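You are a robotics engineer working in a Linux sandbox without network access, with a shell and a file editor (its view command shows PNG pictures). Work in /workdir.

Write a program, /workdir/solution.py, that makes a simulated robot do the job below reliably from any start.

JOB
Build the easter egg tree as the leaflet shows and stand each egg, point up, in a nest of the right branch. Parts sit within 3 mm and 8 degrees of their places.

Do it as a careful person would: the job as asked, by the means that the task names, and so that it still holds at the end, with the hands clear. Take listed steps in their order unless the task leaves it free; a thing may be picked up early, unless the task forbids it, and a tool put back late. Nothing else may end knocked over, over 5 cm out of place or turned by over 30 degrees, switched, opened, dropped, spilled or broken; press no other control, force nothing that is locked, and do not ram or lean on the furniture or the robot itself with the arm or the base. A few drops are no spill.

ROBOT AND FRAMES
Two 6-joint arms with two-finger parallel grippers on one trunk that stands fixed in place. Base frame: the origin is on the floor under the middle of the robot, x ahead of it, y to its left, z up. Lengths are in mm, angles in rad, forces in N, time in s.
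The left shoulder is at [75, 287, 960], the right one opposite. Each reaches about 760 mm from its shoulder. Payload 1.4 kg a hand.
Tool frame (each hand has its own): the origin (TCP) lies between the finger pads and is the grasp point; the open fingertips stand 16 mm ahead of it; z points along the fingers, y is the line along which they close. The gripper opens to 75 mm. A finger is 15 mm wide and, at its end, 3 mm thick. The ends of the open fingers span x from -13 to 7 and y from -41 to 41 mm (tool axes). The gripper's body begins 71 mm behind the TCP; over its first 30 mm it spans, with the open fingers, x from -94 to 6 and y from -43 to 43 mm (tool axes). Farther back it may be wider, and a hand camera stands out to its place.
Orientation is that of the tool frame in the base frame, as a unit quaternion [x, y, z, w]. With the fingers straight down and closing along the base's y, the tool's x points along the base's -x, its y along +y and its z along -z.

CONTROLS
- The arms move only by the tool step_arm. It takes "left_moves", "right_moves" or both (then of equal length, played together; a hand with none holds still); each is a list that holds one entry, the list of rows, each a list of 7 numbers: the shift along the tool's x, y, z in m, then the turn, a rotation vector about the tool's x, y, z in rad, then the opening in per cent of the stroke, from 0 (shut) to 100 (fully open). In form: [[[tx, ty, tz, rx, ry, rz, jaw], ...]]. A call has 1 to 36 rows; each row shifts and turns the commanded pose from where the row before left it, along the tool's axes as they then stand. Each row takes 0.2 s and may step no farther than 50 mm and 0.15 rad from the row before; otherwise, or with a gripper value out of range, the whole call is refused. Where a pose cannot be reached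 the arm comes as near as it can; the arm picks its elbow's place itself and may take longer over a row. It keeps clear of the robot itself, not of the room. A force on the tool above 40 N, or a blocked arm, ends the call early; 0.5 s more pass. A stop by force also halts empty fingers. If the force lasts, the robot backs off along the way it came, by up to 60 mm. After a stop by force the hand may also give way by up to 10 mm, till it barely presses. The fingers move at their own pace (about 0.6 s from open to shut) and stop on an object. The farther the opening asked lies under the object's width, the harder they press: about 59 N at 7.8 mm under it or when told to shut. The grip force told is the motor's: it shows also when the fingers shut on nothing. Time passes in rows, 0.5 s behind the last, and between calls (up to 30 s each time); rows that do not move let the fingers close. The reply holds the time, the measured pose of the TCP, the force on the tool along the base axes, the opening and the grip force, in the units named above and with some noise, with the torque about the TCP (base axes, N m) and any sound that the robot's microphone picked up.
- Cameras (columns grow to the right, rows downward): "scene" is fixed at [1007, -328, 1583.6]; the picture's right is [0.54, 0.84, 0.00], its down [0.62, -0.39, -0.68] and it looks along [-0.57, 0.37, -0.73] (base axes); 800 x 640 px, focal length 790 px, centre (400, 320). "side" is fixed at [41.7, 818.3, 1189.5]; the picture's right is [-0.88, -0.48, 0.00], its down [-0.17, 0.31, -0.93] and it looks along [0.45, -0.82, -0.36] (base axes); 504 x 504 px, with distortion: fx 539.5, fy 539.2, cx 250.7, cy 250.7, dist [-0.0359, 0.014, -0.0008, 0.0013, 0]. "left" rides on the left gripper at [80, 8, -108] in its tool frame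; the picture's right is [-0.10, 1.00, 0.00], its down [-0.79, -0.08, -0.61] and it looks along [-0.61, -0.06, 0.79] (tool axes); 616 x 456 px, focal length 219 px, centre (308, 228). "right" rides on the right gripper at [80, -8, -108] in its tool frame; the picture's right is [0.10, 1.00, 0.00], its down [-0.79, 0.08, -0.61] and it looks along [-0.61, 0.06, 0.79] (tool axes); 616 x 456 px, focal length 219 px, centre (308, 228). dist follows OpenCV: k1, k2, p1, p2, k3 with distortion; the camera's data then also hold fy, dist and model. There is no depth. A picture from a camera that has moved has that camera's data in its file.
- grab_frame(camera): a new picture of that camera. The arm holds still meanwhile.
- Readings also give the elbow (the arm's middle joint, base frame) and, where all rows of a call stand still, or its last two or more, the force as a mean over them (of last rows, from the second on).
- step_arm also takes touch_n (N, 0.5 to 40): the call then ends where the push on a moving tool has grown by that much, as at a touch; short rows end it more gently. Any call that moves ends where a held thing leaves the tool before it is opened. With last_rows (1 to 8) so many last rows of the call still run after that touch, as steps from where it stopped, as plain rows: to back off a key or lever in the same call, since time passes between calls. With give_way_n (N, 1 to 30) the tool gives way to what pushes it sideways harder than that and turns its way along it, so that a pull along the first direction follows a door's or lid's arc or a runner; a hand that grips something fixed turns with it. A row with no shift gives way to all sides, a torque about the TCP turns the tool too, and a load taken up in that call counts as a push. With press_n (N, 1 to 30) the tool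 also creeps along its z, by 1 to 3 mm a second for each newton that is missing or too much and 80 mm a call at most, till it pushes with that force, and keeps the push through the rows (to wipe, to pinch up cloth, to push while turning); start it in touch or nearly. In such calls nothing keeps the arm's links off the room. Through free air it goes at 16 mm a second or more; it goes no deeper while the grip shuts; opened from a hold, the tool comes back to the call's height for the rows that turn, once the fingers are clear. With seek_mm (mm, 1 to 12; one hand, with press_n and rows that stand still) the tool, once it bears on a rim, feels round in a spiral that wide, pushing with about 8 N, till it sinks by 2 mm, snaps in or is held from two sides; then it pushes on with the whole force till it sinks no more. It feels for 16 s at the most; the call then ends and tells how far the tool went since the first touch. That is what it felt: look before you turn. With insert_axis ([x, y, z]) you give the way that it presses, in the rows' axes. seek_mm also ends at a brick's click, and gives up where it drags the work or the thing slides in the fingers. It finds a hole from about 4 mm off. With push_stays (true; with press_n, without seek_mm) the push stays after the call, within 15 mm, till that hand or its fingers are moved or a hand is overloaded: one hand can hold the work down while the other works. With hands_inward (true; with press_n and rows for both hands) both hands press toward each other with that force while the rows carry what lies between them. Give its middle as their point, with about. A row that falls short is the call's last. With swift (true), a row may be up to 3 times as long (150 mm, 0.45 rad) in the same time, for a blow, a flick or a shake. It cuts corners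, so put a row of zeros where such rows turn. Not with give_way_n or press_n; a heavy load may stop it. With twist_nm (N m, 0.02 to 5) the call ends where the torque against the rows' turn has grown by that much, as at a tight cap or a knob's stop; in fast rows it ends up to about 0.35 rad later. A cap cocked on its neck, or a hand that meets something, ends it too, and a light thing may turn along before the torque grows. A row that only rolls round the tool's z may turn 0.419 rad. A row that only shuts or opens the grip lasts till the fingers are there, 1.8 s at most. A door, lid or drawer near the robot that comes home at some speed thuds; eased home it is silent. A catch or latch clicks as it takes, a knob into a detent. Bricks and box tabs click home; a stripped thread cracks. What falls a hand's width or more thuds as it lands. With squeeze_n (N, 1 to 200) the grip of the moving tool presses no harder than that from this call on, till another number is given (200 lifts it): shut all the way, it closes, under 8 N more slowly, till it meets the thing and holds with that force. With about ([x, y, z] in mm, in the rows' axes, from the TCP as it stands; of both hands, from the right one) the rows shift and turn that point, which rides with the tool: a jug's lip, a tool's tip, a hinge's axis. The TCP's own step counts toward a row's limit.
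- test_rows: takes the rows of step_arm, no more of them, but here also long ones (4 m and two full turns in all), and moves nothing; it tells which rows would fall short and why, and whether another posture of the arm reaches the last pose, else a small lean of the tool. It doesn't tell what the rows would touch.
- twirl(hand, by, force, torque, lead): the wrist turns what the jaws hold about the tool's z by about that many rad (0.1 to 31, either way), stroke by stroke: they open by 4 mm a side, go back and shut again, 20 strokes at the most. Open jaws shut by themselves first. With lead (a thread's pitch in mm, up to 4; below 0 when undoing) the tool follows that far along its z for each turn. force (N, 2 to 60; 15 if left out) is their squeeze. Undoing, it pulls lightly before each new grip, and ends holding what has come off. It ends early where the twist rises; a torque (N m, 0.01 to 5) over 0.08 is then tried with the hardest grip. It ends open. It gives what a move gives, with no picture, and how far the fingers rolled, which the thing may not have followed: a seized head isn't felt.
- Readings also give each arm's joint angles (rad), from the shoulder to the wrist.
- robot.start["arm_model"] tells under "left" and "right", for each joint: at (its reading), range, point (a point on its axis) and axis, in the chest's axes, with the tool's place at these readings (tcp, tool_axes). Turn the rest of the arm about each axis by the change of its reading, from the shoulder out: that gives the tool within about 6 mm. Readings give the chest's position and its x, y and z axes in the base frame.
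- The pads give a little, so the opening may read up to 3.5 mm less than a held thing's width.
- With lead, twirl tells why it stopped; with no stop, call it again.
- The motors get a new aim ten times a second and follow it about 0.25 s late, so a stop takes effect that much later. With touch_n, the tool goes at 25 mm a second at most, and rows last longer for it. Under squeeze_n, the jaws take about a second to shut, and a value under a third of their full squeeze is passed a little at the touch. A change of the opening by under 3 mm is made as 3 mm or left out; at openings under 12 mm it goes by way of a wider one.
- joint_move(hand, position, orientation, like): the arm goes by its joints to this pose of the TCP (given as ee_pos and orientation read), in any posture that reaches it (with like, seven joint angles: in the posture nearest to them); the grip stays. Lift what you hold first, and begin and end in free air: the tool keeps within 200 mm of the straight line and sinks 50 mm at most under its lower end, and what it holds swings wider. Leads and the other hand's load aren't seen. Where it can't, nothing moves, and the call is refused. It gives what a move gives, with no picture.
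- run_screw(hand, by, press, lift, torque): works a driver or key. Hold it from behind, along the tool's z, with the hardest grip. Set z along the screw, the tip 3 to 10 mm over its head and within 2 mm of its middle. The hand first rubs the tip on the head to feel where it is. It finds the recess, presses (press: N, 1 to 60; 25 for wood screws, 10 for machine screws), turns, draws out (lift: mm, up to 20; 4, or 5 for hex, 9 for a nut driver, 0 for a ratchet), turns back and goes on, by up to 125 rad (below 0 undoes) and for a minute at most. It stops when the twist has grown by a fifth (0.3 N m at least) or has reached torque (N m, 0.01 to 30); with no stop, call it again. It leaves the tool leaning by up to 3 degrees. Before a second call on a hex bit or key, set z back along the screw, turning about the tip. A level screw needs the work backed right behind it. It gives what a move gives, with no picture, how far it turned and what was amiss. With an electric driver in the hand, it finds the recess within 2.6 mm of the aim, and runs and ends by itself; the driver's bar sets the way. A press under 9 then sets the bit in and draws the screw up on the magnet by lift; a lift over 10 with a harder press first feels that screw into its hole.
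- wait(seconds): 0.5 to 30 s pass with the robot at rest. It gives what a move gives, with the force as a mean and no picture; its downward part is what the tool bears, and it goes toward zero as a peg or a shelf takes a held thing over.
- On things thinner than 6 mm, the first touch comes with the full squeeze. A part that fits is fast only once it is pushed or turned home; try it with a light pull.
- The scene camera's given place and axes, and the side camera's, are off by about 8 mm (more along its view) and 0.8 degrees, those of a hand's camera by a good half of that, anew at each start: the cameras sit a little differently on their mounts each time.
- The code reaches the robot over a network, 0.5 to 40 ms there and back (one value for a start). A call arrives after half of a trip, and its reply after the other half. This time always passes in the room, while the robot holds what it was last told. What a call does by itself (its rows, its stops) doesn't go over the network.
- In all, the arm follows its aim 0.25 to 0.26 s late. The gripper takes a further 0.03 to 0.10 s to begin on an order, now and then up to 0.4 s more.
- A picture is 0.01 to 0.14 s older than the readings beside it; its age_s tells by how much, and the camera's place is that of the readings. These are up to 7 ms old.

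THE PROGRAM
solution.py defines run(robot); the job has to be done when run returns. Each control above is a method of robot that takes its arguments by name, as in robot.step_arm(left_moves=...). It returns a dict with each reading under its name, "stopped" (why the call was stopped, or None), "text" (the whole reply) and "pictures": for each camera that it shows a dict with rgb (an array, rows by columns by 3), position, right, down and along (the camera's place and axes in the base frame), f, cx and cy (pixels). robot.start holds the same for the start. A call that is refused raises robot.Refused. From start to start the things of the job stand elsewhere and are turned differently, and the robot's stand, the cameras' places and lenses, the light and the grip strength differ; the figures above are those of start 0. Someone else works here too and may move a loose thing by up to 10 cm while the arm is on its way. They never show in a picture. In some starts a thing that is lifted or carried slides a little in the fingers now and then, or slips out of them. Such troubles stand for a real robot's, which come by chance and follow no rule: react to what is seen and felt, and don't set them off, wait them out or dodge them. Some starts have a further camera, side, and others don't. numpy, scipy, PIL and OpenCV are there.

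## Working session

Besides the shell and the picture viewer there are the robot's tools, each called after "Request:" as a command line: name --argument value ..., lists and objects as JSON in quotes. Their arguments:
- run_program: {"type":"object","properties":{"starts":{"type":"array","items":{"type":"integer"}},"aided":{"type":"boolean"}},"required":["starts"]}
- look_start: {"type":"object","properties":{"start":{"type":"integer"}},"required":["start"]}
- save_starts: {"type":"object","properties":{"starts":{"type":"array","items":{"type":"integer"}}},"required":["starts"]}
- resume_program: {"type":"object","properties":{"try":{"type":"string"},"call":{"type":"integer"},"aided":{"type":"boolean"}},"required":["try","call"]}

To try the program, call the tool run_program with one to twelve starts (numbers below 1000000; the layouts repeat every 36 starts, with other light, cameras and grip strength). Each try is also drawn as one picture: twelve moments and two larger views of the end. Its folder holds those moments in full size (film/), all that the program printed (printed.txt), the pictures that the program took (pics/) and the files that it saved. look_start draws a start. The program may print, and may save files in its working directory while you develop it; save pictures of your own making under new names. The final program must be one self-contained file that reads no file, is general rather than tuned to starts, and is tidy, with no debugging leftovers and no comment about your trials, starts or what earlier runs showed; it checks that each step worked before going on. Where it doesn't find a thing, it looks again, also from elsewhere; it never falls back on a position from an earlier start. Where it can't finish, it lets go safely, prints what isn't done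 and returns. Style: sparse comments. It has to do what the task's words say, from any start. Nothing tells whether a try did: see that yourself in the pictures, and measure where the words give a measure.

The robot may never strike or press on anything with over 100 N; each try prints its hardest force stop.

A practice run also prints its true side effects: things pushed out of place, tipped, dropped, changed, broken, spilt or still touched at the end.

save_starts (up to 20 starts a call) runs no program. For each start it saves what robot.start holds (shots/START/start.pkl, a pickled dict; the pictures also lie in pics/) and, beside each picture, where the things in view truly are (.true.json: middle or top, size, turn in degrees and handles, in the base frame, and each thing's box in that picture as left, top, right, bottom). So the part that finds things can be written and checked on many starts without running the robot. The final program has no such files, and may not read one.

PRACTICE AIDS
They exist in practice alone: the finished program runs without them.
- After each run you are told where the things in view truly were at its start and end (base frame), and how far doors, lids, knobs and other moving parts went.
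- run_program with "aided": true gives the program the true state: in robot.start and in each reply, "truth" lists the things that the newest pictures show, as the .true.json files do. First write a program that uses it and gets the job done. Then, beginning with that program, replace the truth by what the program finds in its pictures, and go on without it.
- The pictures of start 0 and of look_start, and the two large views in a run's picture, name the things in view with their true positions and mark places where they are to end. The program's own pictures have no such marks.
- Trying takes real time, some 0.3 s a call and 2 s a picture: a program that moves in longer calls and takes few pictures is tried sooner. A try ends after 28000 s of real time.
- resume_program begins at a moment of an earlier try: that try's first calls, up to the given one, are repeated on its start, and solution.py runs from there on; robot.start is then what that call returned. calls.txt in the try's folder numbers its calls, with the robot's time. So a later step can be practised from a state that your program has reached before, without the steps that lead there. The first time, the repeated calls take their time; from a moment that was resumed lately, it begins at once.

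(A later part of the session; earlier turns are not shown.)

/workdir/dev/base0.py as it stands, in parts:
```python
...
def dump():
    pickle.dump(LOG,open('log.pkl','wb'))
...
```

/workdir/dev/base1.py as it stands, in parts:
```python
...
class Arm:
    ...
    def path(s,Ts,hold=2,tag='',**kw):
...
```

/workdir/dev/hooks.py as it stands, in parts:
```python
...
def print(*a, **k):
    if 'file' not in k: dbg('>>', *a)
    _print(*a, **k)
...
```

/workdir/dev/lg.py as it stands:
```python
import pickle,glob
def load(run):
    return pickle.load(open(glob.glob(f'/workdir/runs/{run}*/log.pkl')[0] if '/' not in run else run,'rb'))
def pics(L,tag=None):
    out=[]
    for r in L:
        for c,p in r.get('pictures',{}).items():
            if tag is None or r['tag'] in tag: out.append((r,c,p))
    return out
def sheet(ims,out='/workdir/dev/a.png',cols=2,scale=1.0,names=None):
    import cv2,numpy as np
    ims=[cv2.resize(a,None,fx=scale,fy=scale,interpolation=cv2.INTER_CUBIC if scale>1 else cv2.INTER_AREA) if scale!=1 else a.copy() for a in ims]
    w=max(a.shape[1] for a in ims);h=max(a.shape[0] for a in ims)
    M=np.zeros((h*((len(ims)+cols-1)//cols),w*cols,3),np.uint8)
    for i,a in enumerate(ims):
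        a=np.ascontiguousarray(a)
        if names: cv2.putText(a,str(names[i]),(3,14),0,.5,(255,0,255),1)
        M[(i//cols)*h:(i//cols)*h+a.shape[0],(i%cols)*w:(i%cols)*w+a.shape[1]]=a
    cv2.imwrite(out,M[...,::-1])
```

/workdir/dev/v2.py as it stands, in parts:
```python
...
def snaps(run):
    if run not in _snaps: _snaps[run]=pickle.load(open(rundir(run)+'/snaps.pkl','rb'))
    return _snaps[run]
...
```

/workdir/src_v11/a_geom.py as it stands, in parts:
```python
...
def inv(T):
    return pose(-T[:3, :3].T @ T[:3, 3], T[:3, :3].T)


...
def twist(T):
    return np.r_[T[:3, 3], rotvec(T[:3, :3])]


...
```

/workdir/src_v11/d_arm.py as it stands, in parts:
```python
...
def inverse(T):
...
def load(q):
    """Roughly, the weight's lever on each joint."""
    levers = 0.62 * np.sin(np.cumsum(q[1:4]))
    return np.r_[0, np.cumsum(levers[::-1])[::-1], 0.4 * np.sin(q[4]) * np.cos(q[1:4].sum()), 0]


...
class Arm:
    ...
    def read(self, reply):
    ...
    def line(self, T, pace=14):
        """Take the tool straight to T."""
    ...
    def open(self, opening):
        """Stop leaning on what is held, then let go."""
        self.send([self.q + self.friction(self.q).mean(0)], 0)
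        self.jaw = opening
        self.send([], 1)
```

```bash
cd /workdir; export OMP_NUM_THREADS=1; cat > dev/t1.py <<'EOF'
exec(open('/workdir/dev/v2.py').read())
np.set_printoptions(precision=1,suppress=True,linewidth=200)
run=sys.argv[1];side=int(sys.argv[2])
S=snaps(run)
for k in map(int,sys.argv[3:]):
    if 'before' not in S[k]: continue
    a=S[k]['before']['arms'][side]
    print(k,S[k]['before']['call'],'q',a['q'].round(2).tolist(),'lag-',a['lag'][0]*1000,'lag+',a['lag'][1]*1000,'side',a['side'],'F',a['reply'][['left','right'][side]+'_contact_force'], a['adrift'])
EOF
python3 dev/t1.py 020_start309 0 2 10 20 40 60 80 90 100 105 110 115 117 118 119 120 121 122 123 124 125 130 135 150 160 170 200 250
```

```text
10 30 q [-0.28, 0.69, 1.51, 0.91, -0.04, -1.1] lag- [ -5.  -28.  -20.9 -20.6 -16.1 -11.3] lag+ [ 6.  23.6 14.9 16.2 11.  15.3] side [-1.  1. -1.  1. -1. -1.] F [-0.8, -0.1, -0.4] False
20 64 q [-0.41, 0.54, 1.59, 0.9, 0.13, 1.15] lag- [ -6.9 -28.  -17.3 -14.6 -17.3 -13. ] lag+ [ 6.6 20.5 13.1 16.2 14.9 14.5] side [-1.  1.  1. -1. -1.  1.] F [-1.6, 0.5, -0.5] False
40 128 q [-0.36, 0.5, 1.38, 1.06, -0.07, -0.35] lag- [ -6.3 -28.  -26.1 -12.6 -16.4 -15.8] lag+ [ 7.8 23.9 12.2 18.  18.1 14.5] side [-1.  1. -1. -1. -1. -1.] F [-1.7, 0.4, -2.1] False
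60 198 q [-0.31, 0.45, 1.27, 1.3, 0.31, 1.25] lag- [ -7.3 -30.3 -26.1 -18.8 -17.8 -18.1] lag+ [ 7.8 17.7 18.6 16.5 18.9 12.8] side [-1.  1.  1. -1.  1.  1.] F [2.1, -0.5, 0.5] False
80 262 q [-0.38, 0.35, 1.32, 1.11, -0.14, -0.39] lag- [ -7.8 -30.3 -21.1 -16.4 -17.4 -17.2] lag+ [ 7.9 21.4 13.3 15.9 18.7 14.1] side [ 0.1  1.  -1.   1.   0.1 -0.5] F [-2.8, 1.3, -4.0] False
90 295 q [0.01, 0.59, 1.57, 0.96, -0.04, -0.96] lag- [ -8.3 -30.3 -27.4 -19.8 -17.1 -17.6] lag+ [ 6.5 23.6 16.3 19.3 19.7 14.2] side [ 1.  1.  1. -1.  1. -1.] F [-1.1, -1.0, -0.1] False
100 332 q [-0.07, 0.88, 0.88, 1.36, 0.41, -1.53] lag- [ -7.4 -30.3 -23.4 -19.  -19.1 -19.6] lag+ [ 5.9 18.6 16.1 15.3 23.  15.2] side [ 1.  1. -1.  1.  1. -1.] F [-1.5, 0.8, -0.5] False
105 356 q [-0.05, 0.81, 1.14, 1.13, 0.4, -1.57] lag- [-21.  -30.3 -36.6 -19.  -33.6 -28.6] lag+ [ 5.9 39.6 16.1 28.8 23.  15.2] side [-1.  1. -1.  1. -1. -1.] F [2.5, -0.9, 0.0] False
110 373 q [-0.05, 0.81, 1.14, 1.13, 0.4, -1.57] lag- [-21.  -30.3 -36.6 -19.  -33.6 -28.6] lag+ [ 5.9 39.6 16.1 28.8 23.  15.2] side [-1.  1. -1.  1. -1. -1.] F [1.7, 0.4, 0.1] False
115 392 q [-0.87, 0.97, 1.28, 0.13, 0.09, 0.12] lag- [-18.7 -30.3 -39.6 -15.  -29.9 -28.6] lag+ [ 5.9 39.6 16.1 28.8 23.  15.2] side [ 0.8  1.  -1.  -1.  -1.  -1. ] F [4.1, -5.4, -1.2] False
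117 396 q [-0.88, 0.97, 1.28, 0.14, 0.09, 0.12] lag- [-16.8 -30.3 -39.6 -15.  -24.2 -28.6] lag+ [ 5.9 39.6 16.1 28.8 23.   7.2] side [-1.  1. -1.  1. -1.  1.] F [5.1, -5.9, -1.5] False
118 398 q [-0.88, 0.97, 1.28, 0.14, 0.09, 0.12] lag- [-16.8 -30.3 -39.6 -15.  -23.5 -28.6] lag+ [ 5.9 39.6 16.1 28.8 23.   3.2] side [-1.  1. -1.  1. -1.  1.] F [3.4, -4.7, -2.0] False
119 401 q [-0.88, 0.97, 1.28, 0.14, 0.09, 0.11] lag- [-17.1 -30.3 -39.6 -15.  -23.3 -28.6] lag+ [ 5.9 39.6 16.1 28.8 23.   0.9] side [-1.  1. -1.  1. -1.  1.] F [0.4, -0.6, -0.3] False
120 405 q [-0.08, -0.08, 2.0, 0.51, 0.35, 0.4] lag- [-17.1 -26.3 -39.6 -11.  -23.3 -28.6] lag+ [ 5.9 39.6 12.1 28.8 23.   0.9] side [ 0.6 -1.   1.  -1.  -0.7 -1. ] F [-3.6, 0.9, -1.6] False
121 408 q [-0.1, -0.03, 2.08, 0.41, 0.34, 0.4] lag- [-17.1 -26.3 -39.6 -11.  -23.3 -28.6] lag+ [ 5.9 39.6 12.1 28.8 23.   0.9] side [-1.  1.  1. -1. -1. -1.] F [0.7, 0.1, -2.6] False
122 416 q [-0.1, -0.02, 2.1, 0.37, 0.32, 0.39] lag- [-17.1 -26.3 -39.6  -2.8 -23.3 -28.6] lag+ [-3.  35.8 -6.1 28.8 -1.   0.9] side [ 1.  1.  1. -1.  1. -1.] F [1.3, -0.1, -1.2] False
123 421 q [-0.09, -0.01, 2.09, 0.37, 0.33, 0.41] lag- [-17.1 -26.3 -39.6  -2.8 -23.3 -28.6] lag+ [-3.  38.5 -8.  28.8 -5.5  0.9] side [ 1.  1.  1. -1.  1. -1.] F [3.7, -0.1, -0.5] False
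124 426 q [-0.09, -0.0, 2.07, 0.39, 0.35, 0.44] lag- [-17.1 -26.3 -39.6  -2.8 -23.3 -28.6] lag+ [-3.  38.1 -8.  28.8 -5.5  0.9] side [ 1.  1.  1. -1.  1. -1.] F [2.6, -0.7, 0.1] False
125 431 q [-0.08, 0.01, 2.06, 0.4, 0.38, 0.49] lag- [-17.1 -26.3 -39.6  -2.8 -23.3 -28.6] lag+ [-3.  38.7 -8.  28.8 -5.5 -4.4] side [ 1.  1.  1. -1.  1.  1.] F [2.1, 0.0, -1.8] False
130 454 q [-0.05, -0.03, 1.98, 0.49, 0.43, 0.53] lag- [-17.1 -26.3 -39.6  -2.8 -23.3 -28.6] lag+ [-3.  39.  -8.  28.8 -5.5 -6. ] side [-0.  -1.  -1.   1.   0.3  0.5] F [-2.5, -0.8, -0.3] False
135 478 q [-0.09, 0.01, 2.07, 0.37, 0.36, 0.45] lag- [-21.  -26.3 -39.6  -2.8 -27.3 -28.6] lag+ [-3.  36.5 -8.  28.8 -5.5 -6. ] side [ 1.  1.  1. -1.  1.  1.] F [0.2, 0.5, -2.6] False
150 534 q [-0.73, 0.99, 1.08, 0.98, 0.15, 1.36] lag- [-18.4 -26.3 -39.6  -2.8 -16.3 -28.6] lag+ [ 1.6 39.6 -8.  28.8 21.4 -4.7] side [-1.  1. -1.  1. -1.  1.] F [3.6, -3.0, -0.1] False
160 579 q [-0.23, 0.38, 1.47, 1.15, 0.18, 1.4] lag- [-21.  -26.3 -39.6  -2.8 -33.8 -28.6] lag+ [-2.4 39.6 -8.  28.8 17.4 -6. ] side [-1.  1.  1. -1. -1.  1.] F [1.5, -0.8, 0.1] False
170 626 q [-0.23, 0.39, 1.47, 1.15, 0.18, 1.37] lag- [-21.  -26.3 -39.6  -2.8 -33.8 -28.6] lag+ [-2.4 39.6 -8.  28.8 17.4 -6. ] side [-1.  1.  1. -1. -1.  1.] F [3.2, -0.2, 0.8] False
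200 745 q [-0.03, 0.4, 1.47, 1.2, 0.14, -1.66] lag- [-21.  -26.3 -39.6  -2.8 -29.8 -28.6] lag+ [-3.  39.6 -8.  28.8 -5.5 -6. ] side [-1.  1.  1. -1. -1. -1.] F [1.9, 0.3, -0.4] False
250 963 q [-0.81, 0.88, 1.14, 0.97, -0.05, 1.28] lag- [-21.  -26.3 -39.6  -2.8 -24.7 -28.6] lag+ [ 0.5 39.6 -8.  28.8 20.9 -4.5] side [ 0.2 -1.  -1.   1.   0.3  0.8] F [-0.7, 1.1, -0.7] False
```

```bash
cd /workdir; awk -F'[][ ]' '$2>=319 && $2<=358' runs/020_start309/log.txt | grep -v -E 'paint|search' | cut -c1-200; sed -n 325,345p runs/020_start309/calls.txt | cut -c1-250
```

```text
[319 585s] look#96 r 0.7mm 0.1deg m0.71 l 0.2mm 0.0deg m0.71  0.8s
[319 585s]   tilt red egg share 0.86 q 1.35 [0.9 0.3 0.5] lean 1.4 hd -0.5 1.1s
[319 585s] PUT red egg on long branch [0.9 0.3 0.5] lean 1.7 hd -0.5 holds True | tree leans [0.8 0.4 0.4 0.2 0.4 0.4 1.2 0.5]
[319 585s] plan 3.2s blue egg [439.4 -93.1 752. ] lean 0.0 hd -3.6 cost 3.5 left to middle branch [524.4 154.9 863.2] tilt 25 rough 0
[323 615s] travel 3.3s left err [-1.7 -0.8 -3.3]
[324 615s] look#97 l 3.2mm 0.6deg m0.60  0.3s
[324 615s]   lying blue egg share 0.87 [439.8 -94.4 752. ] lean 0.0 hd 0.3
[325 618s]   line l err [-2.7 -1.9 -0.5] F [ 1.5 -2.6 -0.6]
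[326 618s] look#98 l 2.4mm 0.3deg m0.63 fo:21/38 0.4s
[327 621s]   grip l (20,) 40.0 16.3
[328 621s] look#99 l 0.2mm 0.0deg m0.68 held [-0.2  0.1  0. ] [-0.5  0.6 -0. ] fo:21/29 0.4s
[329 624s]   line l err [-0.5  0.9 -3.9] F [ 3.3 -6.1 -0.5]
[331 637s] travel 1.8s left err [2.5 1.6 2.2]
[332 644s] watch 0.9s right True eye-target [-214.6 -118.6  184.7]
[334 644s] look#100 l 1.5mm 0.3deg m0.73 r 1.8mm 0.3deg m0.68 held [-0.  -0.2  0.2] [-0.1 -0.5 -0.5] be:121/92 1.0s
[335 649s]   line l err [ 0.5  0.9 -5.5] F [ 3.  -0.2 -1.4]
[337 649s] look#101 l 0.7mm 0.1deg m0.76 r 0.3mm 0.0deg m0.69 held [ 0.2 -0.  -0.2] [ 0.  -0.4  0.1] be:115/85 0.7s
[338 653s]   hit l err [0.6 3.2 2.4]
[339 655s]   hit l err [0.4 3.5 1.3]
[340 657s]   hit l err [1.3 3.2 3.2]
[341 659s]   hit l err [1.2 3.8 4.9]
[342 661s]   hit l err [1.6 3.5 4. ]
[343 663s]   hit l err [2.7 3.1 5.1]
[345 663s] look#102 l 2.3mm 0.3deg m0.69 r 0.1mm 0.0deg m0.69 held [ 0.1 -0.   0.1] [-0.1 -0.1  0.1] be:108/93 1.0s
[346 667s]   hit l err [3.  4.7 1.4]
[347 669s]   hit l err [2.6 4.5 1.4]
[348 671s]   hit l err [2.1 3.9 2.8]
[350 671s] look#103 l 0.4mm 0.1deg m0.66 r 0.1mm 0.0deg m0.66 held [-0. -0.  0.] [-0.  -0.  -0.1] be:106/95 1.3s
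[351 676s]   hit l err [0.9 2.3 2.5]
[352 678s]   hit l err [2.6 2.1 4.3]
[353 680s]   hit l err [-0.5  2.8  0.6]
[355 680s] look#104 l 0.2mm 0.1deg m0.70 r 0.1mm 0.0deg m0.69 held [0.1 0.  0.1] [ 0.  -0.   0.1] be:104/95 1.0s
[355 680s] PUT blue egg on middle branch [-0.1  0.1  0.7] lean 0.7 hd -112.0 holds True | tree leans [0.2 0.4 0.7 1.6 0.5 0.4 0.5 0.5 0.4]
[355 680s] plan 0.8s blue egg [519.2 -94.1 751.9] lean 0.1 hd -2.0 cost 2.2 right to middle branch [354.8 152.5 863. ] tilt -40 rough 0
[356 688s] travel 0.3s right err [-1.4 -3.1 -5.9]
[357 688s] look#105 r 1.5mm 0.4deg m0.56 fo:104/59 0.4s
[357 688s]   lying blue egg share 0.79 [520.5 -91.6 751.9] lean 0.0 hd 0.0
[358 691s]   line r err [ 2.4 -3.   2.2] F [0.7 0.1 0. ]
325 618.3 s step_arm
326 618.4 s grab_frame
327 621.0 s step_arm
328 621.1 s grab_frame
329 623.5 s step_arm
330 633.1 s step_arm
331 637.0 s step_arm
332 644.3 s step_arm
333 644.4 s grab_frame
334 644.4 s grab_frame
335 648.8 s step_arm
336 648.8 s grab_frame
337 648.9 s grab_frame
338 653.0 s step_arm
339 654.9 s step_arm
340 656.9 s step_arm
341 658.8 s step_arm
342 660.8 s step_arm
343 662.8 s step_arm
344 662.8 s grab_frame
345 662.9 s grab_frame
```

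```bash
cd /workdir; export OMP_NUM_THREADS=1; cat > dev/t2.py <<'EOF'
exec(open('/workdir/dev/v2.py').read())
np.set_printoptions(precision=1,suppress=True,linewidth=200)
run=sys.argv[1];side=int(sys.argv[2])
S=snaps(run);last=None
for k in range(int(sys.argv[3]),int(sys.argv[4]),int(sys.argv[5]) if len(sys.argv)>5 else 1):
    if 'before' not in S[k]: continue
    a=S[k]['before']['arms'][side]
    if last is not None and np.allclose(last,a['command']): continue
    last=a['command']
    d=twist(inv(a['command'])@a['told']);qc=inverse(inv(a['foot'])@a['command']);qt=inverse(inv(a['foot'])@a['told'])
    print(k,S[k]['before']['call'],'q',a['q'].round(2).tolist(),'dq',(qt-qc)*1000,'tool',d[:3],d[3:]*1000, [x for x in a['reply'] if not x.startswith(('left_','right_','chest','time','text','stopped'))])
EOF
python3 dev/t2.py 020_start309 0 84 135; python3 - <<'EOF'
import pickle
S=pickle.load(open('/workdir/runs/020_start309/snaps.pkl','rb'))
print(S[100]['before']['arms'][0]['reply']['text'])
EOF
```

```text
84 272 q [-0.8, 1.08, 0.96, 1.07, -0.02, 1.28] dq [-1.1 -1.4  5.7  0.  -2.1 -1.4] tool [ 0.2 -1.5  0.6] [ 3.6  3.2 -0.2] ["left joints allow a turn about the tool's z of"]
86 280 q [0.0, 0.56, 1.49, 1.07, -0.04, -0.95] dq [ 1.3  9.3 -3.2  4.1 -0.4  6.4] tool [0.1 1.2 2.6] [-8.6  5.6  5.5] ["right joints allow a turn about the tool's z of"]
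87 283 q [0.0, 0.58, 1.55, 0.99, -0.04, -0.96] dq [ 1.3  5.5  8.8 -1.3 -0.5 -3. ] tool [1.4 2.7 3.9] [-10.9   7.   -3.9] ["left joints allow a turn about the tool's z of"]
88 290 q [0.0, 0.59, 1.57, 0.96, -0.04, -0.96] dq [ 1.   3.8  1.8  2.8 -0.5  1.6] tool [0.6 1.7 1.7] [-7.2  4.4  1. ] ["left joints allow a turn about the tool's z of"]
95 316 q [0.0, 0.56, 1.5, 1.05, -0.04, -0.96] dq [ 0.  -1.7 -0.2  1.3 -1.7 -1.6] tool [-0.2  0.2 -0.6] [-0.5 -1.8 -1.7] ["left joints allow a turn about the tool's z of"]
97 323 q [-1.02, 1.04, 1.06, 0.89, -0.43, 1.85] dq [-1.4  9.   5.8 -1.9  3.8 -0.7] tool [-4.4 -2.2  5.1] [ 9.7 -6.9  5.9] ["left joints allow a turn about the tool's z of"]
98 325 q [-1.02, 1.08, 1.1, 0.8, -0.43, 1.87] dq [-1.4  7.1  2.5  5.4  3.2  4.3] tool [-3.8 -2.4  3.5] [11.5 -7.1 11.8] ["left joints allow a turn about the tool's z of"]
100 332 q [-0.07, 0.88, 0.88, 1.36, 0.41, -1.53] dq [  2.2  11.8 -20.4  10.8  -8.9   6.4] tool [-2.6 -1.3  0.2] [-1.5 -8.9  3.5] ["right joints allow a turn about the tool's z of"]
101 335 q [-0.07, 0.88, 1.01, 1.25, 0.41, -1.54] dq [ 2.  22.9 -8.1  7.7 -4.4  1.8] tool [-4.9  1.3  7.5] [-20.   -3.8  -9. ] ["left joints allow a turn about the tool's z of"]
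102 343 q [-0.06, 0.86, 1.06, 1.19, 0.41, -1.53] dq [ 11.2 -11.2   8.5  -7.5  11.6  14.2] tool [-1.9 -0.9 -5.3] [14.1 10.9  7.9] ["left joints allow a turn about the tool's z of"]
103 348 q [-0.06, 0.86, 1.06, 1.19, 0.41, -1.53] dq [14.8 -9.1  6.4 -8.   8.2 18.3] tool [-4.2 -1.4 -5.4] [15.9  7.3  8.9] ["left joints allow a turn about the tool's z of"]
104 353 q [-0.05, 0.81, 1.14, 1.13, 0.4, -1.57] dq [ 13.4 -14.7  22.6 -15.5   5.   19. ] tool [-4.7  0.7 -3.5] [12.1  4.6  9.7] ["left joints allow a turn about the tool's z of"]
112 385 q [-0.04, 0.76, 1.08, 1.21, 0.4, -1.56] dq [ 15.4 -40.6  21.9 -16.9   3.2  13.6] tool [ -1.3  -1.7 -14.7] [38.8  1.7 13.4] ["left joints allow a turn about the tool's z of"]
114 390 q [-0.88, 0.91, 1.26, 0.21, 0.1, 0.12] dq [  1.8 -39.   65.7 -59.   -4.3   4.8] tool [-2.6  1.7 -5.9] [ -9.4 -31.3   6.9] ["left joints allow a turn about the tool's z of"]
115 392 q [-0.87, 0.97, 1.28, 0.13, 0.09, 0.12] dq [  7.1 -31.9  50.2 -53.   -5.2  12.8] tool [-4.9  5.7 -5.5] [-13.9 -33.6  10.9] ["left joints allow a turn about the tool's z of"]
116 394 q [-0.89, 0.97, 1.28, 0.14, 0.09, 0.13] dq [  3.8 -30.7  52.1 -40.7  -7.4  22.7] tool [-0.6  4.1 -5.3] [-12.2 -18.1  21.6] ["left joints allow a turn about the tool's z of"]
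117 396 q [-0.88, 0.97, 1.28, 0.14, 0.09, 0.12] dq [  3.6 -32.1  55.  -40.5  -3.   22.7] tool [ 0.   3.2 -5.5] [ -7.4 -17.   21.7] ["left joints allow a turn about the tool's z of"]
118 398 q [-0.88, 0.97, 1.28, 0.14, 0.09, 0.12] dq [  5.6 -31.9  55.4 -37.9  -0.8  21.4] tool [ 1.   3.8 -5.6] [ -6.1 -14.2  18.6] ["left joints allow a turn about the tool's z of"]
119 401 q [-0.88, 0.97, 1.28, 0.14, 0.09, 0.11] dq [  6.8 -32.6  56.7 -38.4   0.4  18.9] tool [ 1.1  4.2 -5.8] [ -5.7 -14.2  15.3] ["left joints allow a turn about the tool's z of"]
120 405 q [-0.08, -0.08, 2.0, 0.51, 0.35, 0.4] dq [ 43.3 -37.9  45.5 -25.6  38.6  16.5] tool [ 6.9  6.6 -7.2] [ -0.6 -29.9  -9.3] ["right joints allow a turn about the tool's z of"]
121 408 q [-0.1, -0.03, 2.08, 0.41, 0.34, 0.4] dq [ 38.9 -10.1  42.9 -31.1  40.6  26.3] tool [10.6  6.   0.3] [ 12.  -13.2  -2.9] ["left joints allow a turn about the tool's z of"]
122 416 q [-0.1, -0.02, 2.1, 0.37, 0.32, 0.39] dq [ 34.8  -5.1  32.1 -26.6  37.3  20.7] tool [8.2 5.8 0.4] [ 11.1 -12.5  -4.9] ["left joints allow a turn about the tool's z of"]
123 421 q [-0.09, -0.01, 2.09, 0.37, 0.33, 0.41] dq [ 30.7  -4.1  32.6 -31.7  31.6  18.8] tool [7.5 5.5 1.1] [  7.  -14.3  -2.7] ["left joints allow a turn about the tool's z of"]
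124 426 q [-0.09, -0.0, 2.07, 0.39, 0.35, 0.44] dq [ 36.9  -5.6  29.5 -24.9  36.   24.6] tool [ 7.8  6.9 -0.5] [  7.3 -14.7  -2.1] ["left joints allow a turn about the tool's z of"]
125 431 q [-0.08, 0.01, 2.06, 0.4, 0.38, 0.49] dq [ 33.1  -9.5  30.9 -23.   32.2  20.8] tool [ 7.7  5.3 -1.4] [  5.5 -14.8  -2.9] ["left joints allow a turn about the tool's z of"]
126 436 q [-0.08, 0.02, 2.06, 0.4, 0.39, 0.5] dq [ 31.4  -9.6  37.9 -28.5  31.8  17.1] tool [ 9.3  4.  -0.3] [  6.7 -14.   -5.9] ["left joints allow a turn about the tool's z of"]
127 441 q [-0.08, 0.01, 2.05, 0.41, 0.38, 0.49] dq [ 31.   -9.7  33.  -26.4  35.8  15.7] tool [ 7.3  3.9 -0.8] [  9.4 -17.9  -6. ] ["left joints allow a turn about the tool's z of"]
128 446 q [-0.07, 0.02, 2.05, 0.4, 0.4, 0.51] dq [ 33.8  -5.4  33.3 -31.4  33.8  21.7] tool [8.1 5.8 0. ] [  5.  -17.7  -1.7] ["left joints allow a turn about the tool's z of"]
129 451 q [-0.07, 0.03, 2.05, 0.4, 0.41, 0.53] dq [ 32.5 -10.8  37.4 -26.9  36.8  18.3] tool [ 8.9  3.5 -1. ] [  9.6 -17.1  -5.3] ["left joints allow a turn about the tool's z of"]
130 454 q [-0.05, -0.03, 1.98, 0.49, 0.43, 0.53] dq [ 34.6 -43.9  39.2 -30.   31.3  17.4] tool [ 1.5  5.5 -9.9] [-12.8 -41.6   6.7] ["left joints allow a turn about the tool's z of"]
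131 457 q [-0.09, -0.03, 1.97, 0.5, 0.35, 0.43] dq [ 36.  -14.1  44.1 -31.8  53.1  27. ] tool [8.6 3.4 0.2] [ 23.1 -21.8   1.5] ["right joints allow a turn about the tool's z of"]
132 460 q [-0.09, -0.01, 2.04, 0.42, 0.34, 0.42] dq [ 35.2 -11.   37.9 -28.1  47.3  24.3] tool [ 8.2  4.2 -0.3] [ 18.9 -18.6  -1. ] ["left joints allow a turn about the tool's z of"]
133 468 q [-0.09, 0.01, 2.06, 0.37, 0.34, 0.42] dq [ 33.8  -2.3  24.2 -23.2  34.1  24.2] tool [6.6 6.9 0. ] [  7.7 -13.6   0.1] ["left joints allow a turn about the tool's z of"]
134 473 q [-0.09, 0.01, 2.07, 0.37, 0.36, 0.45] dq [ 30.7  -7.8  32.  -27.8  35.3  21.1] tool [ 7.   4.8 -0.3] [  9.5 -16.9  -0.1] ["left joints allow a turn about the tool's z of"]
time: 644.3
left_ee_pos: [528.7, 161.7, 933.0]
left_orientation: [-0.651, 0.732, -0.148, -0.137]
left_contact_force: [-1.5, 0.8, -0.5]
left_wrist_torque: [0.03, -0.05, -0.03]
left_grip_width: 40.0
left_gripper_force: 16.4
left_joint angles: [0.068, 0.876, 0.0, 0.881, 1.363, 1.164, 1.525]
left_elbow: [282.1, 285.0, 1128.9]
right_ee_pos: [346.8, 157.5, 1028.4]
right_orientation: [-0.546, 0.764, 0.199, 0.279]
right_contact_force: [0.7, 1.1, 0.0]
right_wrist_torque: [-0.02, -0.03, -0.02]
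right_grip_width: 50.0
right_gripper_force: 0.0
right_joint angles: [0.976, 0.653, 0.0, 0.871, 0.935, 1.401, -0.204]
right_elbow: [161.0, -150.9, 1169.9]
right joints allow a turn about the tool's z of: [2.269, -1.745]
chest position: [-0.1, -0.0, 960.2]
chest axes: [[1.0, 0.0, 0.0], [0.0, 1.0, 0.0], [0.0, 0.0, 1.0]]
```

```bash
cd /workdir; export OMP_NUM_THREADS=1; cat > dev/t3.py <<'EOF'
exec(open('/workdir/dev/v2.py').read())
np.set_printoptions(precision=0,suppress=True,linewidth=200)
out={}
for run in sorted(glob.glob('/workdir/runs/019*')+glob.glob('/workdir/runs/020*')):
  S=pickle.load(open(run+'/snaps.pkl','rb'))
  for side in (0,1):
    last=None;D=[]
    for k in range(len(S)):
        if 'before' not in S[k]: continue
        a=S[k]['before']['arms'][side]
        if last is not None and np.allclose(last,a['command']): continue
        last=a['command'];qc=inverse(inv(a['foot'])@a['command']);qt=inverse(inv(a['foot'])@a['told'])
        D.append(np.r_[k,S[k]['before']['call'],(qt-qc)*1000,twist(inv(a['command'])@a['told'])*np.repeat([1,1000],3),a['lag'].ravel()*1000])
    D=np.array(D);out[os.path.basename(run),side]=D
    med=np.array([np.median(D[i:i+5,2:8],0) for i in range(len(D)-4)])
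    print(os.path.basename(run)[4:],side,len(D),'med',np.median(D[:,2:8],0),'lo',med.min(0),'hi',med.max(0),'raw J1',D[:,2].min().round(),D[:,2].max().round())
pickle.dump(out,open('/tmp/dq.pkl','wb'))
EOF
python3 dev/t3.py
```

```text
start252 0 105 med [ 0.  6.  0.  2.  0. -0.] lo [ -3.  -5. -16.  -4.  -6.  -5.] hi [ 3. 12. 13. 25.  5.  4.] raw J1 -7.0 5.0
start252 1 77 med [0. 3. 4. 3. 1. 0.] lo [-4. -5. -5. -5. -4. -6.] hi [ 4.  9. 15. 12.  6.  4.] raw J1 -5.0 12.0
start253 0 56 med [ 1.  1. 10.  0. -2.  1.] lo [-1. -9.  2. -5. -6. -3.] hi [ 4.  6. 25.  6.  3.  5.] raw J1 -6.0 5.0
start253 1 99 med [ 1.  3.  5. -1.  2.  2.] lo [-2. -3. -1. -7. -2. -2.] hi [ 4.  9. 14.  6.  4.  7.] raw J1 -7.0 7.0
start254 0 78 med [ 0.  3.  4. -1. -3. -0.] lo [-4. -0. -3. -8. -6. -3.] hi [ 3. 11. 15.  6.  1.  3.] raw J1 -6.0 5.0
start254 1 82 med [2. 2. 1. 4. 1. 2.] lo [-3. -6. -8.  0. -5. -4.] hi [ 4. 12. 12. 11.  3.  5.] raw J1 -8.0 8.0
start256 0 95 med [ 1.  3.  3.  2. -1. -0.] lo [-2. -5. -5. -3. -8. -4.] hi [ 3. 10. 18. 11.  5.  4.] raw J1 -8.0 7.0
start256 1 200 med [ 1.  6. -1.  4. -1.  1.] lo [ -5. -10. -23. -11.  -6.  -7.] hi [ 8. 21.  9. 26.  4. 11.] raw J1 -7.0 13.0
start258 0 94 med [-1.  8. -1.  6. -1. -1.] lo [ -4.  -5. -18.  -1.  -6.  -5.] hi [ 3. 20. 10. 17.  5.  2.] raw J1 -9.0 4.0
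start258 1 79 med [2. 2. 5. 2. 0. 3.] lo [-0. -5. -2. -9. -3. -3.] hi [ 4. 10. 18. 11.  4.  5.] raw J1 -4.0 11.0
start259 0 173 med [  1.  11. -10.  10.  -1.   3.] lo [ -2.   5. -27.   1.  -5.  -2.] hi [ 3. 19.  2. 20.  3.  6.] raw J1 -2.0 6.0
start259 1 6 med [ 1.  3.  6. -2.  1. -2.] lo [ 2.  3.  6. -3.  1. -2.] hi [ 2.  3.  6. -1.  1. -2.] raw J1 -4.0 3.0
start260 0 62 med [-1.  5.  3.  1. -3. -1.] lo [-5. -1. -3. -6. -7. -3.] hi [ 2. 11. 16.  6.  0.  2.] raw J1 -9.0 4.0
start260 1 107 med [-1.  6.  2. -1. -1. -2.] lo [ -3.   0.  -8. -12.  -6.  -7.] hi [ 1. 19. 15.  7.  4.  2.] raw J1 -7.0 6.0
start261 0 90 med [ 1.  2.  5.  2. -1.  3.] lo [ -2.  -7. -21.  -9.  -6.  -3.] hi [ 5. 18. 16. 19.  3. 10.] raw J1 -4.0 8.0
start261 1 81 med [-1.  5.  0.  4. -3.  1.] lo [-3. -3. -4.  0. -9. -2.] hi [ 3. 11.  8. 12.  2.  6.] raw J1 -5.0 7.0
start263 0 150 med [-2.  2.  4. -1. -2. -1.] lo [ -5. -26.  -9.  -9.  -8.  -6.] hi [ 9. 11. 17. 46. 10.  7.] raw J1 -8.0 10.0
start263 1 45 med [-1.  2.  1.  3. -1.  1.] lo [-2. -1. -7. -4. -3. -4.] hi [2. 7. 7. 7. 2. 7.] raw J1 -5.0 10.0
start264 0 63 med [-1.  5.  0.  3. -1. -3.] lo [-4.  0. -7. -6. -5. -6.] hi [ 1. 13.  6.  9.  6.  0.] raw J1 -6.0 4.0
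start264 1 101 med [-0.  4.  5.  1.  1. -0.] lo [-5. -3. -3. -6. -4. -4.] hi [ 3. 10. 11.  7.  5.  4.] raw J1 -6.0 7.0
start267 0 104 med [ 1.  1.  9. -2. -1.  2.] lo [ -2. -15.  -3. -22.  -6.  -1.] hi [ 7.  7. 40.  5.  6.  9.] raw J1 -4.0 10.0
start267 1 61 med [-1.  4.  1.  3. -1. -3.] lo [ -3.  -1. -11.  -2.  -7.  -8.] hi [ 7. 13.  9. 16.  4.  3.] raw J1 -7.0 8.0
start268 0 233 med [ 2.  2. 10. -2. -0.  1.] lo [ -2.  -8. -11. -21.  -4.  -9.] hi [ 8. 10. 37. 11.  7.  5.] raw J1 -8.0 14.0
start268 1 63 med [1. 1. 7. 1. 0. 0.] lo [-1. -8. -6. -9. -5. -6.] hi [ 5.  8. 15.  6.  5.  5.] raw J1 -6.0 12.0
start305 0 114 med [-1.  8. -3.  9. -3.  0.] lo [ -3.  -0. -20.   0.  -8.  -2.] hi [ 3. 26.  7. 24.  1. 10.] raw J1 -11.0 6.0
start305 1 82 med [ 2.  5.  0. -1.  0. -0.] lo [ -2.  -1. -11.  -9.  -6.  -4.] hi [ 6. 12. 13.  5.  5.  4.] raw J1 -6.0 15.0
start307 0 60 med [-1.  4.  7. -0. -1. -0.] lo [-3. -4. -3. -6. -6. -4.] hi [ 1.  9. 18.  7.  3.  2.] raw J1 -6.0 4.0
start307 1 110 med [-0.  1.  7. -1.  0. -0.] lo [-3. -5.  0. -6. -2. -7.] hi [ 3.  7. 15. 10.  9.  4.] raw J1 -5.0 6.0
start309 0 244 med [ 11. -10.  30. -30.   4.  19.] lo [ -2. -54.  -4. -75.  -6.  -3.] hi [ 37.  10. 103.   5.  37.  38.] raw J1 -6.0 43.0
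start309 1 54 med [ 3.  1.  5. -1.  0.  0.] lo [  0.  -3.   0. -10.  -3.  -5.] hi [ 6.  8. 12.  6.  3.  3.] raw J1 -5.0 10.0
start311 0 62 med [ 1.  5. -2.  5.  0. -3.] lo [ -1.   1. -10.  -4.  -3.  -6.] hi [ 3. 13.  3.  9.  6.  1.] raw J1 -8.0 5.0
start311 1 104 med [-0.  1.  4.  4.  1. -2.] lo [ -3.  -9.  -6. -14.  -8.  -6.] hi [ 4.  9. 34. 15.  5.  3.] raw J1 -5.0 7.0
start313 0 187 med [ 4. -4. 16. -8.  2.  6.] lo [ -1. -18.   1. -25. -10.  -3.] hi [11.  5. 39.  8. 15. 17.] raw J1 -4.0 21.0
start313 1 74 med [-2.  1.  6. -3.  1. -2.] lo [-5. -4. -1. -7. -6. -7.] hi [ 1.  9. 13.  0.  4.  1.] raw J1 -8.0 5.0
start315 0 112 med [ 1.  4. -2.  6. -1.  2.] lo [ -2.  -5. -17.  -2.  -6.  -2.] hi [ 5. 12.  6. 13.  6.  8.] raw J1 -4.0 7.0
start315 1 89 med [-2.  2.  2.  5.  1. -1.] lo [-4. -3. -6. -3. -2. -4.] hi [ 1.  8. 11. 11.  4.  1.] raw J1 -7.0 6.0
start316 0 93 med [-2.  4.  5. -1. -3. -2.] lo [ -5.  -1.  -4. -11.  -7.  -5.] hi [ 2. 14. 13.  6. -0.  4.] raw J1 -8.0 4.0
start316 1 53 med [-1.  1.  5. -1. -1. -1.] lo [-3. -5. -5. -6. -3. -3.] hi [ 2.  8. 12.  8.  3.  2.] raw J1 -11.0 31.0
start318 0 90 med [ 1.  5.  2.  1. -1. -0.] lo [ -4.  -2. -13.  -7.  -8.  -3.] hi [ 4. 13. 12. 14.  4.  5.] raw J1 -7.0 6.0
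start318 1 91 med [ 0. 11. -8.  8.  2.  1.] lo [ -2.  -2. -23.  -3.  -2.  -4.] hi [ 4. 19. -0. 19.  5.  4.] raw J1 -5.0 7.0
start319 0 46 med [-1.  4.  3.  2. -3.  1.] lo [-6. -1. -6. -4. -7. -1.] hi [ 2. 11.  6. 13.  2.  3.] raw J1 -7.0 4.0
start319 1 115 med [-0.  5.  0.  5. -1.  2.] lo [-3. -1. -8. -6. -7. -3.] hi [ 4. 10.  8. 10.  7.  5.] raw J1 -4.0 6.0
start321 0 55 med [ 1.  3.  1.  2. -1.  2.] lo [-3. -4. -7. -5. -5. -3.] hi [ 3. 10. 25. 11.  6.  6.] raw J1 -7.0 4.0
start321 1 108 med [ 0.  5.  5. -1. -0.  2.] lo [-3. -2. -0. -8. -4. -4.] hi [ 3. 11. 11.  7.  4.  6.] raw J1 -6.0 6.0
start322 0 99 med [-1.  6.  0.  5.  0.  1.] lo [-4. -2. -6. -1. -4. -2.] hi [ 3. 14. 12. 11.  3.  5.] raw J1 -8.0 7.0
start322 1 50 med [ 1. -3. 15. -7.  2. -1.] lo [ -2.  -8.   7. -12.  -1.  -2.] hi [ 4.  9. 29. -1.  5.  3.] raw J1 -8.0 5.0
start323 0 128 med [ 1. -0.  9. -2. -1.  0.] lo [ -5. -11.  -2.  -8.  -9.  -7.] hi [ 5.  6. 16.  6.  3.  9.] raw J1 -17.0 15.0
start323 1 226 med [-1.  0. 10. -5.  0.  1.] lo [ -8. -14. -19. -27.  -6.  -9.] hi [ 6. 10. 42. 36.  4.  7.] raw J1 -16.0 9.0
```

```bash
cd /workdir; export OMP_NUM_THREADS=1; cat > dev/t4.py <<'EOF'
import pickle,numpy as np,cv2
out=pickle.load(open('/tmp/dq.pkl','rb'))
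keys=[('020_start309',0),('020_start313',0),('019_start263',0),('019_start267',0),('019_start268',0),('019_start256',1),('020_start311',1),('020_start323',1),('020_start322',1),('020_start305',0),('020_start321',0),('020_start307',1)]
W,H=620,170;img=np.full((H*6,W*2,3),255,np.uint8)
cols=[(0,0,255),(0,160,0),(255,0,0),(0,160,200),(200,0,200),(0,0,0)]
for i,k in enumerate(keys):
    D=out[k];ox,oy=(i%2)*W,(i//2)*H;sx=(W-20)/D[-1,1]
    cv2.line(img,(ox,oy+H//2),(ox+W,oy+H//2),(180,180,180));cv2.putText(img,'%s %d'%k,(ox+5,oy+14),0,.45,(0,0,0))
    for c in range(0,int(D[-1,1]),100): cv2.line(img,(ox+int(c*sx),oy+20),(ox+int(c*sx),oy+H),(220,220,220))
    for j in range(6):
        p=np.c_[ox+D[:,1]*sx,oy+H/2-np.clip(D[:,2+j],-55,55)*1.4].astype(np.int32);cv2.polylines(img,[p],False,cols[j],1,cv2.LINE_AA)
cv2.imwrite('/workdir/dev/a.png',img)
EOF
python3 dev/t4.py
```

```text
(no output)
```

View /workdir/dev/a.png

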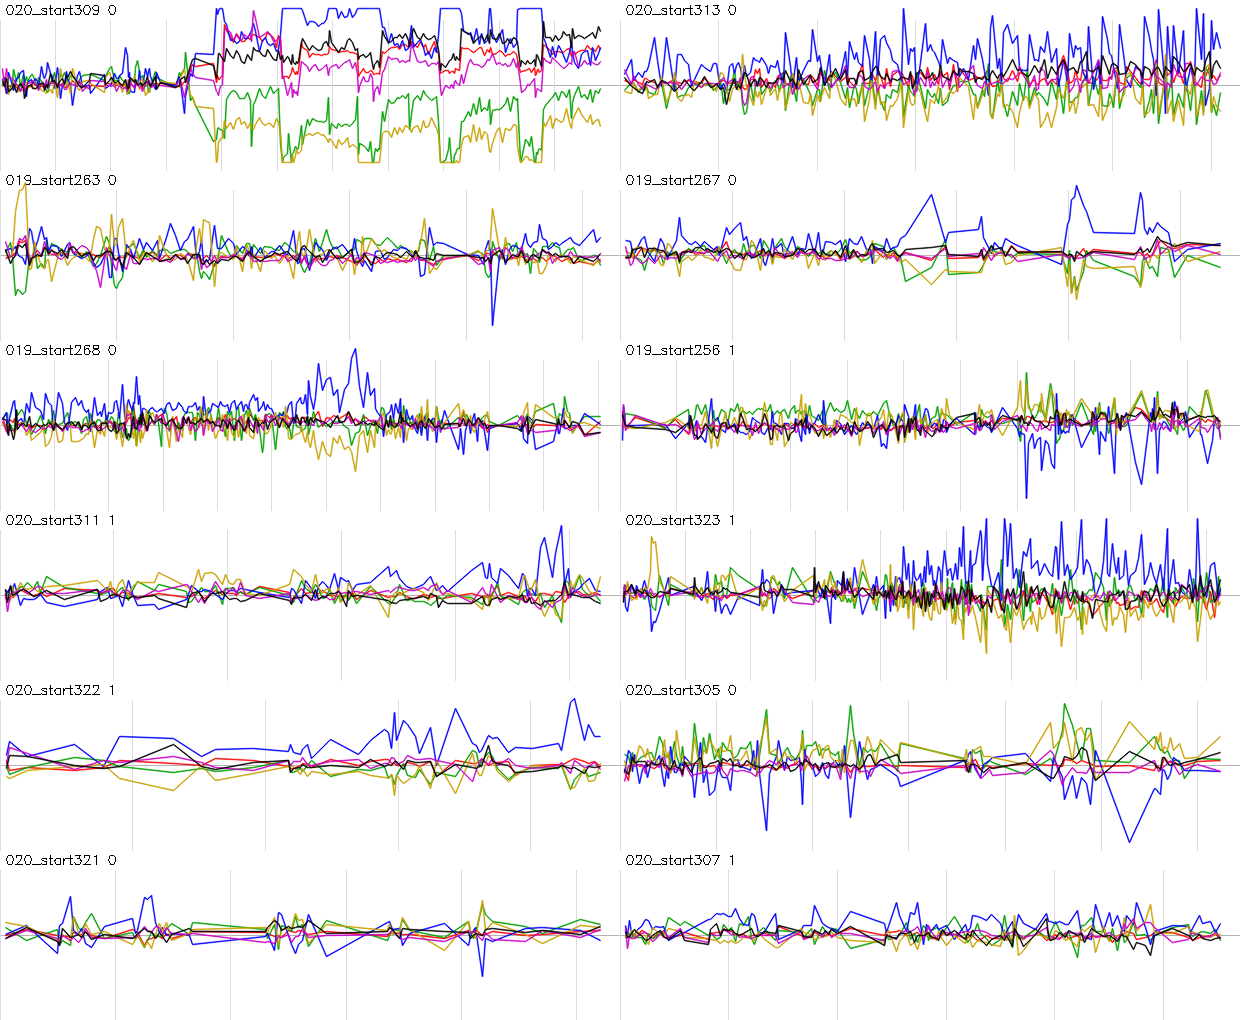

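```bash
cd /workdir; sed -n 102,212p runs/020_start313/log.txt | grep -v -E 'search 0.0s' | cut -c1-190; grep -h -A1 -B1 joint_move runs/020_start31[56]/calls.txt
```

```text
[72 136s] plan 0.4s long branch [621.4 288.4 752.1] lean 0.1 hd 90.3 cost 9.5 left to trunk piece [542.   62.6 811.9] tilt -35 rough 1
[73 144s] travel 0.6s left err [ 4.8 -0.2  2.7]
[74 144s] look#24 l 0.4mm 0.3deg m0.80  0.3s
[75 146s]   line l err [ 0.7 -3.5 -2.8] F [-4.7  0.3 -0.9]
[76 148s]   line l err [-0.1 -2.1  0.2] F [ 4.6 -0.3  0.3]
[77 148s] look#25 l 0.6mm 0.1deg m0.76  0.4s
[78 150s]   grip l (40,) 44.8 36.8
[79 150s] look#26 l 0.2mm 0.0deg m0.77 held [ 0.1 -0.7 -0.3] [-0.6 -0.4  0.3]  0.3s
[80 152s]   line l err [-2.   0.6 -6.6] F [ 3.9  0.5 -0.4]
[82 161s] travel 0.8s left err [-2.7  1.3 -4.3]
[83 169s] watch 0.8s right True eye-target [-124.4 -219.8  124.5]
[85 169s] look#27 l 2.2mm 0.3deg m0.71 r 2.6mm 0.3deg m0.58 held [-0.1  1.2  1.1] [ 0.1  0.5 -0.7] lb:586/71 tp:113/56 0.7s
[85 169s]   slid long branch share 0.79 by 2.5
[86 171s]   line l err [-1.   3.2 -0.8] F [-0.1  0.4 -1. ]
[88 171s] look#28 l 1.4mm 0.2deg m0.73 r 0.1mm 0.0deg m0.55 held [ 0.1 -0.1 -0.3] [-0.3 -0.3  0.2] lb:579/87 0.6s
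[89 174s]   hit l err [-2.  -0.7  0.6]
[89 174s]   miss 2.70 h 3.7 [-2.71, -0.61]
[90 176s]   hit l err [-3.2  0.6 -1.9]
[90 176s]   miss 3.28 h 1.1 [-3.27, 0.44]
[91 178s]   hit l err [ 0.3 -0.9 -1.1]
[91 178s]   miss 0.98 h 2.3 [0.72, -0.99]
[92 180s]   hit l err [-0.8 -0.2 -0.8]
[92 180s]   miss 0.58 h 2.6 [-0.59, -0.24]
[94 180s] look#29 l 0.4mm 0.1deg m0.72 r 0.1mm 0.0deg m0.58 held [ 0.1 -0.  -0.1] [-0.1 -0.   0.1] lb:572/85 0.8s
[94 180s]   miss 1.08 h 2.7 [-1.08, -0.23]
[95 183s]   hit l err [-1.  -0.7 -0. ]
[95 183s]   miss 1.15 h 3.4 [-1.16, -0.71]
[97 183s] look#30 l 0.1mm 0.0deg m0.71 r 0.1mm 0.0deg m0.54 held [ 0.1 -0.1 -0.1] [-0.1 -0.  -0. ] lb:574/87 tp:131/54 0.9s
[97 183s]   miss 1.03 h 3.4 [-1.04, -0.68]
[98 186s]   hit l err [-0.2  0.1 -0.9]
[98 186s]   miss 0.11 h 2.4 [-0.1, 0.03]
[100 186s] look#31 l 0.1mm 0.0deg m0.74 r 0.1mm 0.0deg m0.55 held [ 0.1 -0.1 -0.1] [-0.1 -0.   0. ] lb:568/88 tp:127/59 0.7s
[100 186s]   miss 0.05 h 2.5 [-0.04, 0.04]
[101 188s]   dip l moved [-0.8 -0.  -4.2] F [-4.9  2.5 -1. ]
[101 188s]   miss 0.37 h -2.0 [-0.06, -0.37]
[102 190s]   line l err [0.7 0.4 0.7] F [ 2.5 -1.8  0.1]
[102 190s]   miss 2.30 h -6.3 [2.3, -0.24]
[102 190s]   miss 2.30 h -6.3 [2.3, -0.24]
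[104 190s] look#32 l 0.3mm 0.1deg m0.71 r 0.1mm 0.0deg m0.50 held [ 0.7 -1.2  3.9] [1.  2.4 0.3] lb:557/85 0.8s
[104 190s]   miss 3.07 h -2.0 [3.07, 0.7]
[105 192s]   line l err [2.4 0.9 8.2] F [ 1.2 -0.4  1.5]
[107 192s] look#33 l 0.3mm 0.1deg m0.64 r 0.4mm 0.0deg m0.35 held [-0.1 -0.4  0.6] [ 0.2 -0.2 -0.1] lb:482/27 tp:184/41 1.6s
[107 192s]   slid long branch share 0.31 by -5.0
[107 192s]   wide long branch share 0.82 [-1.2  0.3 15.1] [ 7.5 10.   0.3]
[108 198s]   line l err [ 5.2 -0.8  5.1] F [ 0.5 -0.5  1.6]
[110 198s] look#34 l 0.5mm 0.1deg m0.72 r 0.2mm 0.0deg m0.40 held [ 0.6  0.4 -0.9] [-0.4 -0.5  0.4] lb:475/37 tp:242/54 1.7s
[110 198s]   slid long branch share 0.36 by -0.0
[110 198s]   wide long branch share 0.29 [-9.  -0.2 -2.5] [-5.2 -7.7  5. ]
[111 204s]   line l err [ 1.7 -1.8  0.2] F [ 2.5 -1.  -0.1]
[113 204s] look#35 l 0.9mm 0.1deg m0.67 r 0.2mm 0.0deg m0.51 held [-0.4 -0.2 -0.5] [-1.4 -0.2  0.3] lb:452/35 tp:123/50 1.0s
[113 204s]   slid long branch share 0.33 by 3.5
[113 204s]   wide long branch share 0.22 [-0.5  8.7 14. ] [-14.  -29.    4.5]
[114 210s]   line l err [-0.8  0.6 -3.4] F [ 1.1 -0.8  0.4]
[114 210s] >> the long branch has turned in the fingers
[115 210s] look#36 l 0.5mm 0.0deg m0.75 held [-0.1 -0.   0.3] [0.2 0.4 0.1] lb:227/24 tp:78/54 0.5s
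[115 210s]   slid long branch share 0.23 by -4.8
[115 210s]   wide long branch share 0.24 [0. 0. 0.] [-0. -0. -0.]
[116 214s] travel 0.1s left err [-0.1  0.4 -4.3]
[117 214s] look#37 l 1.2mm 0.2deg m0.74 held [-0.1  0.   0.6] [-1.1  0.1  0.7] lb:206/24 0.6s
[117 214s]   slid long branch share 0.25 by 8.0
[117 214s]   wide long branch share 0.23 [0. 0. 0.] [0. 0. 0.]
[118 219s]   line l err [-0.2  2.7 -0.8] F [-4.2  1.6 -1.3]
[119 219s] look#38 l 0.8mm 0.1deg m0.49 held [-0.1 -0.3  0.1] [-0.7 -0.1  0.1] lb:241/27 tp:71/24 0.5s
[119 219s]   slid long branch share 0.27 by -5.0
[119 219s]   wide long branch share 0.33 [ 4.7 -3.6 14. ] [10.8  9.6 -4.6]
[120 223s]   line l err [-1.3 -0.1 -2.4] F [-0.1  0.1 -1.3]
[120 223s] >> the long branch has turned in the fingers
[121 223s] look#39 l 0.8mm 0.2deg m0.72 held [-0.  -0.1 -0.1] [-0.4  0.2 -0.2] lb:144/31 0.5s
[121 223s]   slid long branch share 0.27 by -0.0
[121 223s]   wide long branch share 0.27 [0. 0. 0.] [-0. -0.  0.]
[122 227s] travel 0.1s left err [-0.4  1.2 -2.7]
[123 227s] look#40 l 0.9mm 0.1deg m0.70 held [-0.  -0.3 -0.2] [ 0.1 -0.2 -0.4] lb:144/33 ha:132/59 0.5s
[123 227s]   slid long branch share 0.35 by -0.0
[123 227s]   wide long branch share 0.35 [0. 0. 0.] [ 0.  0. -0.]
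[124 231s]   line l err [0.4 1.8 8. ] F [ 0.6 -0.7  3.9]
[125 231s] look#41 l 1.0mm 0.1deg m0.52 held [ 0.   0.1 -0.2] [-0.3 -0.6 -0.3] fo:171/54 lb:144/24 0.5s
[125 231s]   slid long branch share 0.23 by 0.0
[125 231s]   wide long branch share 0.23 [0. 0. 0.] [ 0. -0. -0.]
[126 235s]   line l err [ 0.5 -0.6 10.3] F [-8.   2.1  3.4]
[127 235s] look#42 l 0.3mm 0.1deg m0.54 held [0.1 0.2 0.4] [-0.4 -0.1 -0.2] fo:177/53 lb:143/22 tp:86/49 0.6s
[127 235s]   slid long branch share 0.23 by -0.0
[127 235s]   wide long branch share 0.23 [0. 0. 0.] [ 0. -0.  0.]
[128 239s]   line l err [ 4.4 -2.3 12.2] F [-0.1 -0.3  3.6]
[129 239s] look#43 l 0.5mm 0.1deg m0.52 held [ 0.  -0.2 -0. ] [0.3 0.2 0.3] fo:182/54 lb:142/26 tp:92/48 0.5s
[129 239s]   slid long branch share 0.23 by 4.1
[129 239s]   wide long branch share 0.22 [ 0. -0.  0.] [-0. -0. -0.]
[131 243s]   open l (54.8,) 54.8
[132 245s]   line l err [ 2.1  0.3 -0.9] F [ 3.9 -1.6  0.2]
[133 245s] look#44 l 0.0mm 0.0deg m-0.62  2.0s
[133 245s] PUT long branch on board [ 1.5 -6.7 -1.2] lean 0.0 hd 0.0 holds False | tree leans [0.1]
[133 245s] plan 0.2s long branch [500.8  65.1 795.3] lean 20.1 hd 60.1 cost 5.9 left to trunk piece [543.8  63.3 811.9] tilt 20 rough 0
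[136 265s] travel 1.1s left err [ 1.4 -0.3  2.1]
[137 265s] look#45 l 3.1mm 0.6deg m0.25 mb:106/12 lb:251/33 3.2s
[137 265s]   wide long branch share 0.67 [ 5.9 13.2 -2.2] [ -1.9 -19.4 -14.1]
[137 265s] FORGET middle branch [541.2 288.3 752.1] lean 0.1 hd 90.4
[137 265s] search 0.2s missing ['middle branch'] 
[137 265s] >> the long branch is turned otherwise than it seemed
[138 275s] watch 0.6s left True eye-target [-115.9   25.4  205.4]
[139 275s] look#46 l 3.8mm 0.5deg m0.56 fo:39/36 lb:67/48 0.5s
[139 275s] search 0.9s missing ['middle branch'] 
[140 279s] watch 0.4s left True eye-target [-142.2   46.8  170.1]
[141 279s] look#47 l 2.1mm 0.3deg m0.25 fo:69/58 lb:151/31 2.2s
[141 279s] FORGET long branch [492.6  76.1 793.9] lean 39.5 hd 44.6
[141 279s] search 3.0s missing ['long branch', 'middle branch'] 
[142 286s] watch 0.4s left True eye-target [-142.7   47.2  169.7]
609 1060.3 s step_arm
610 1061.1 s joint_move
611 1062.1 s wait
--
358 651.5 s step_arm
359 652.3 s joint_move
360 653.3 s wait
--
426 788.2 s step_arm
427 788.9 s joint_move
428 789.9 s wait
```

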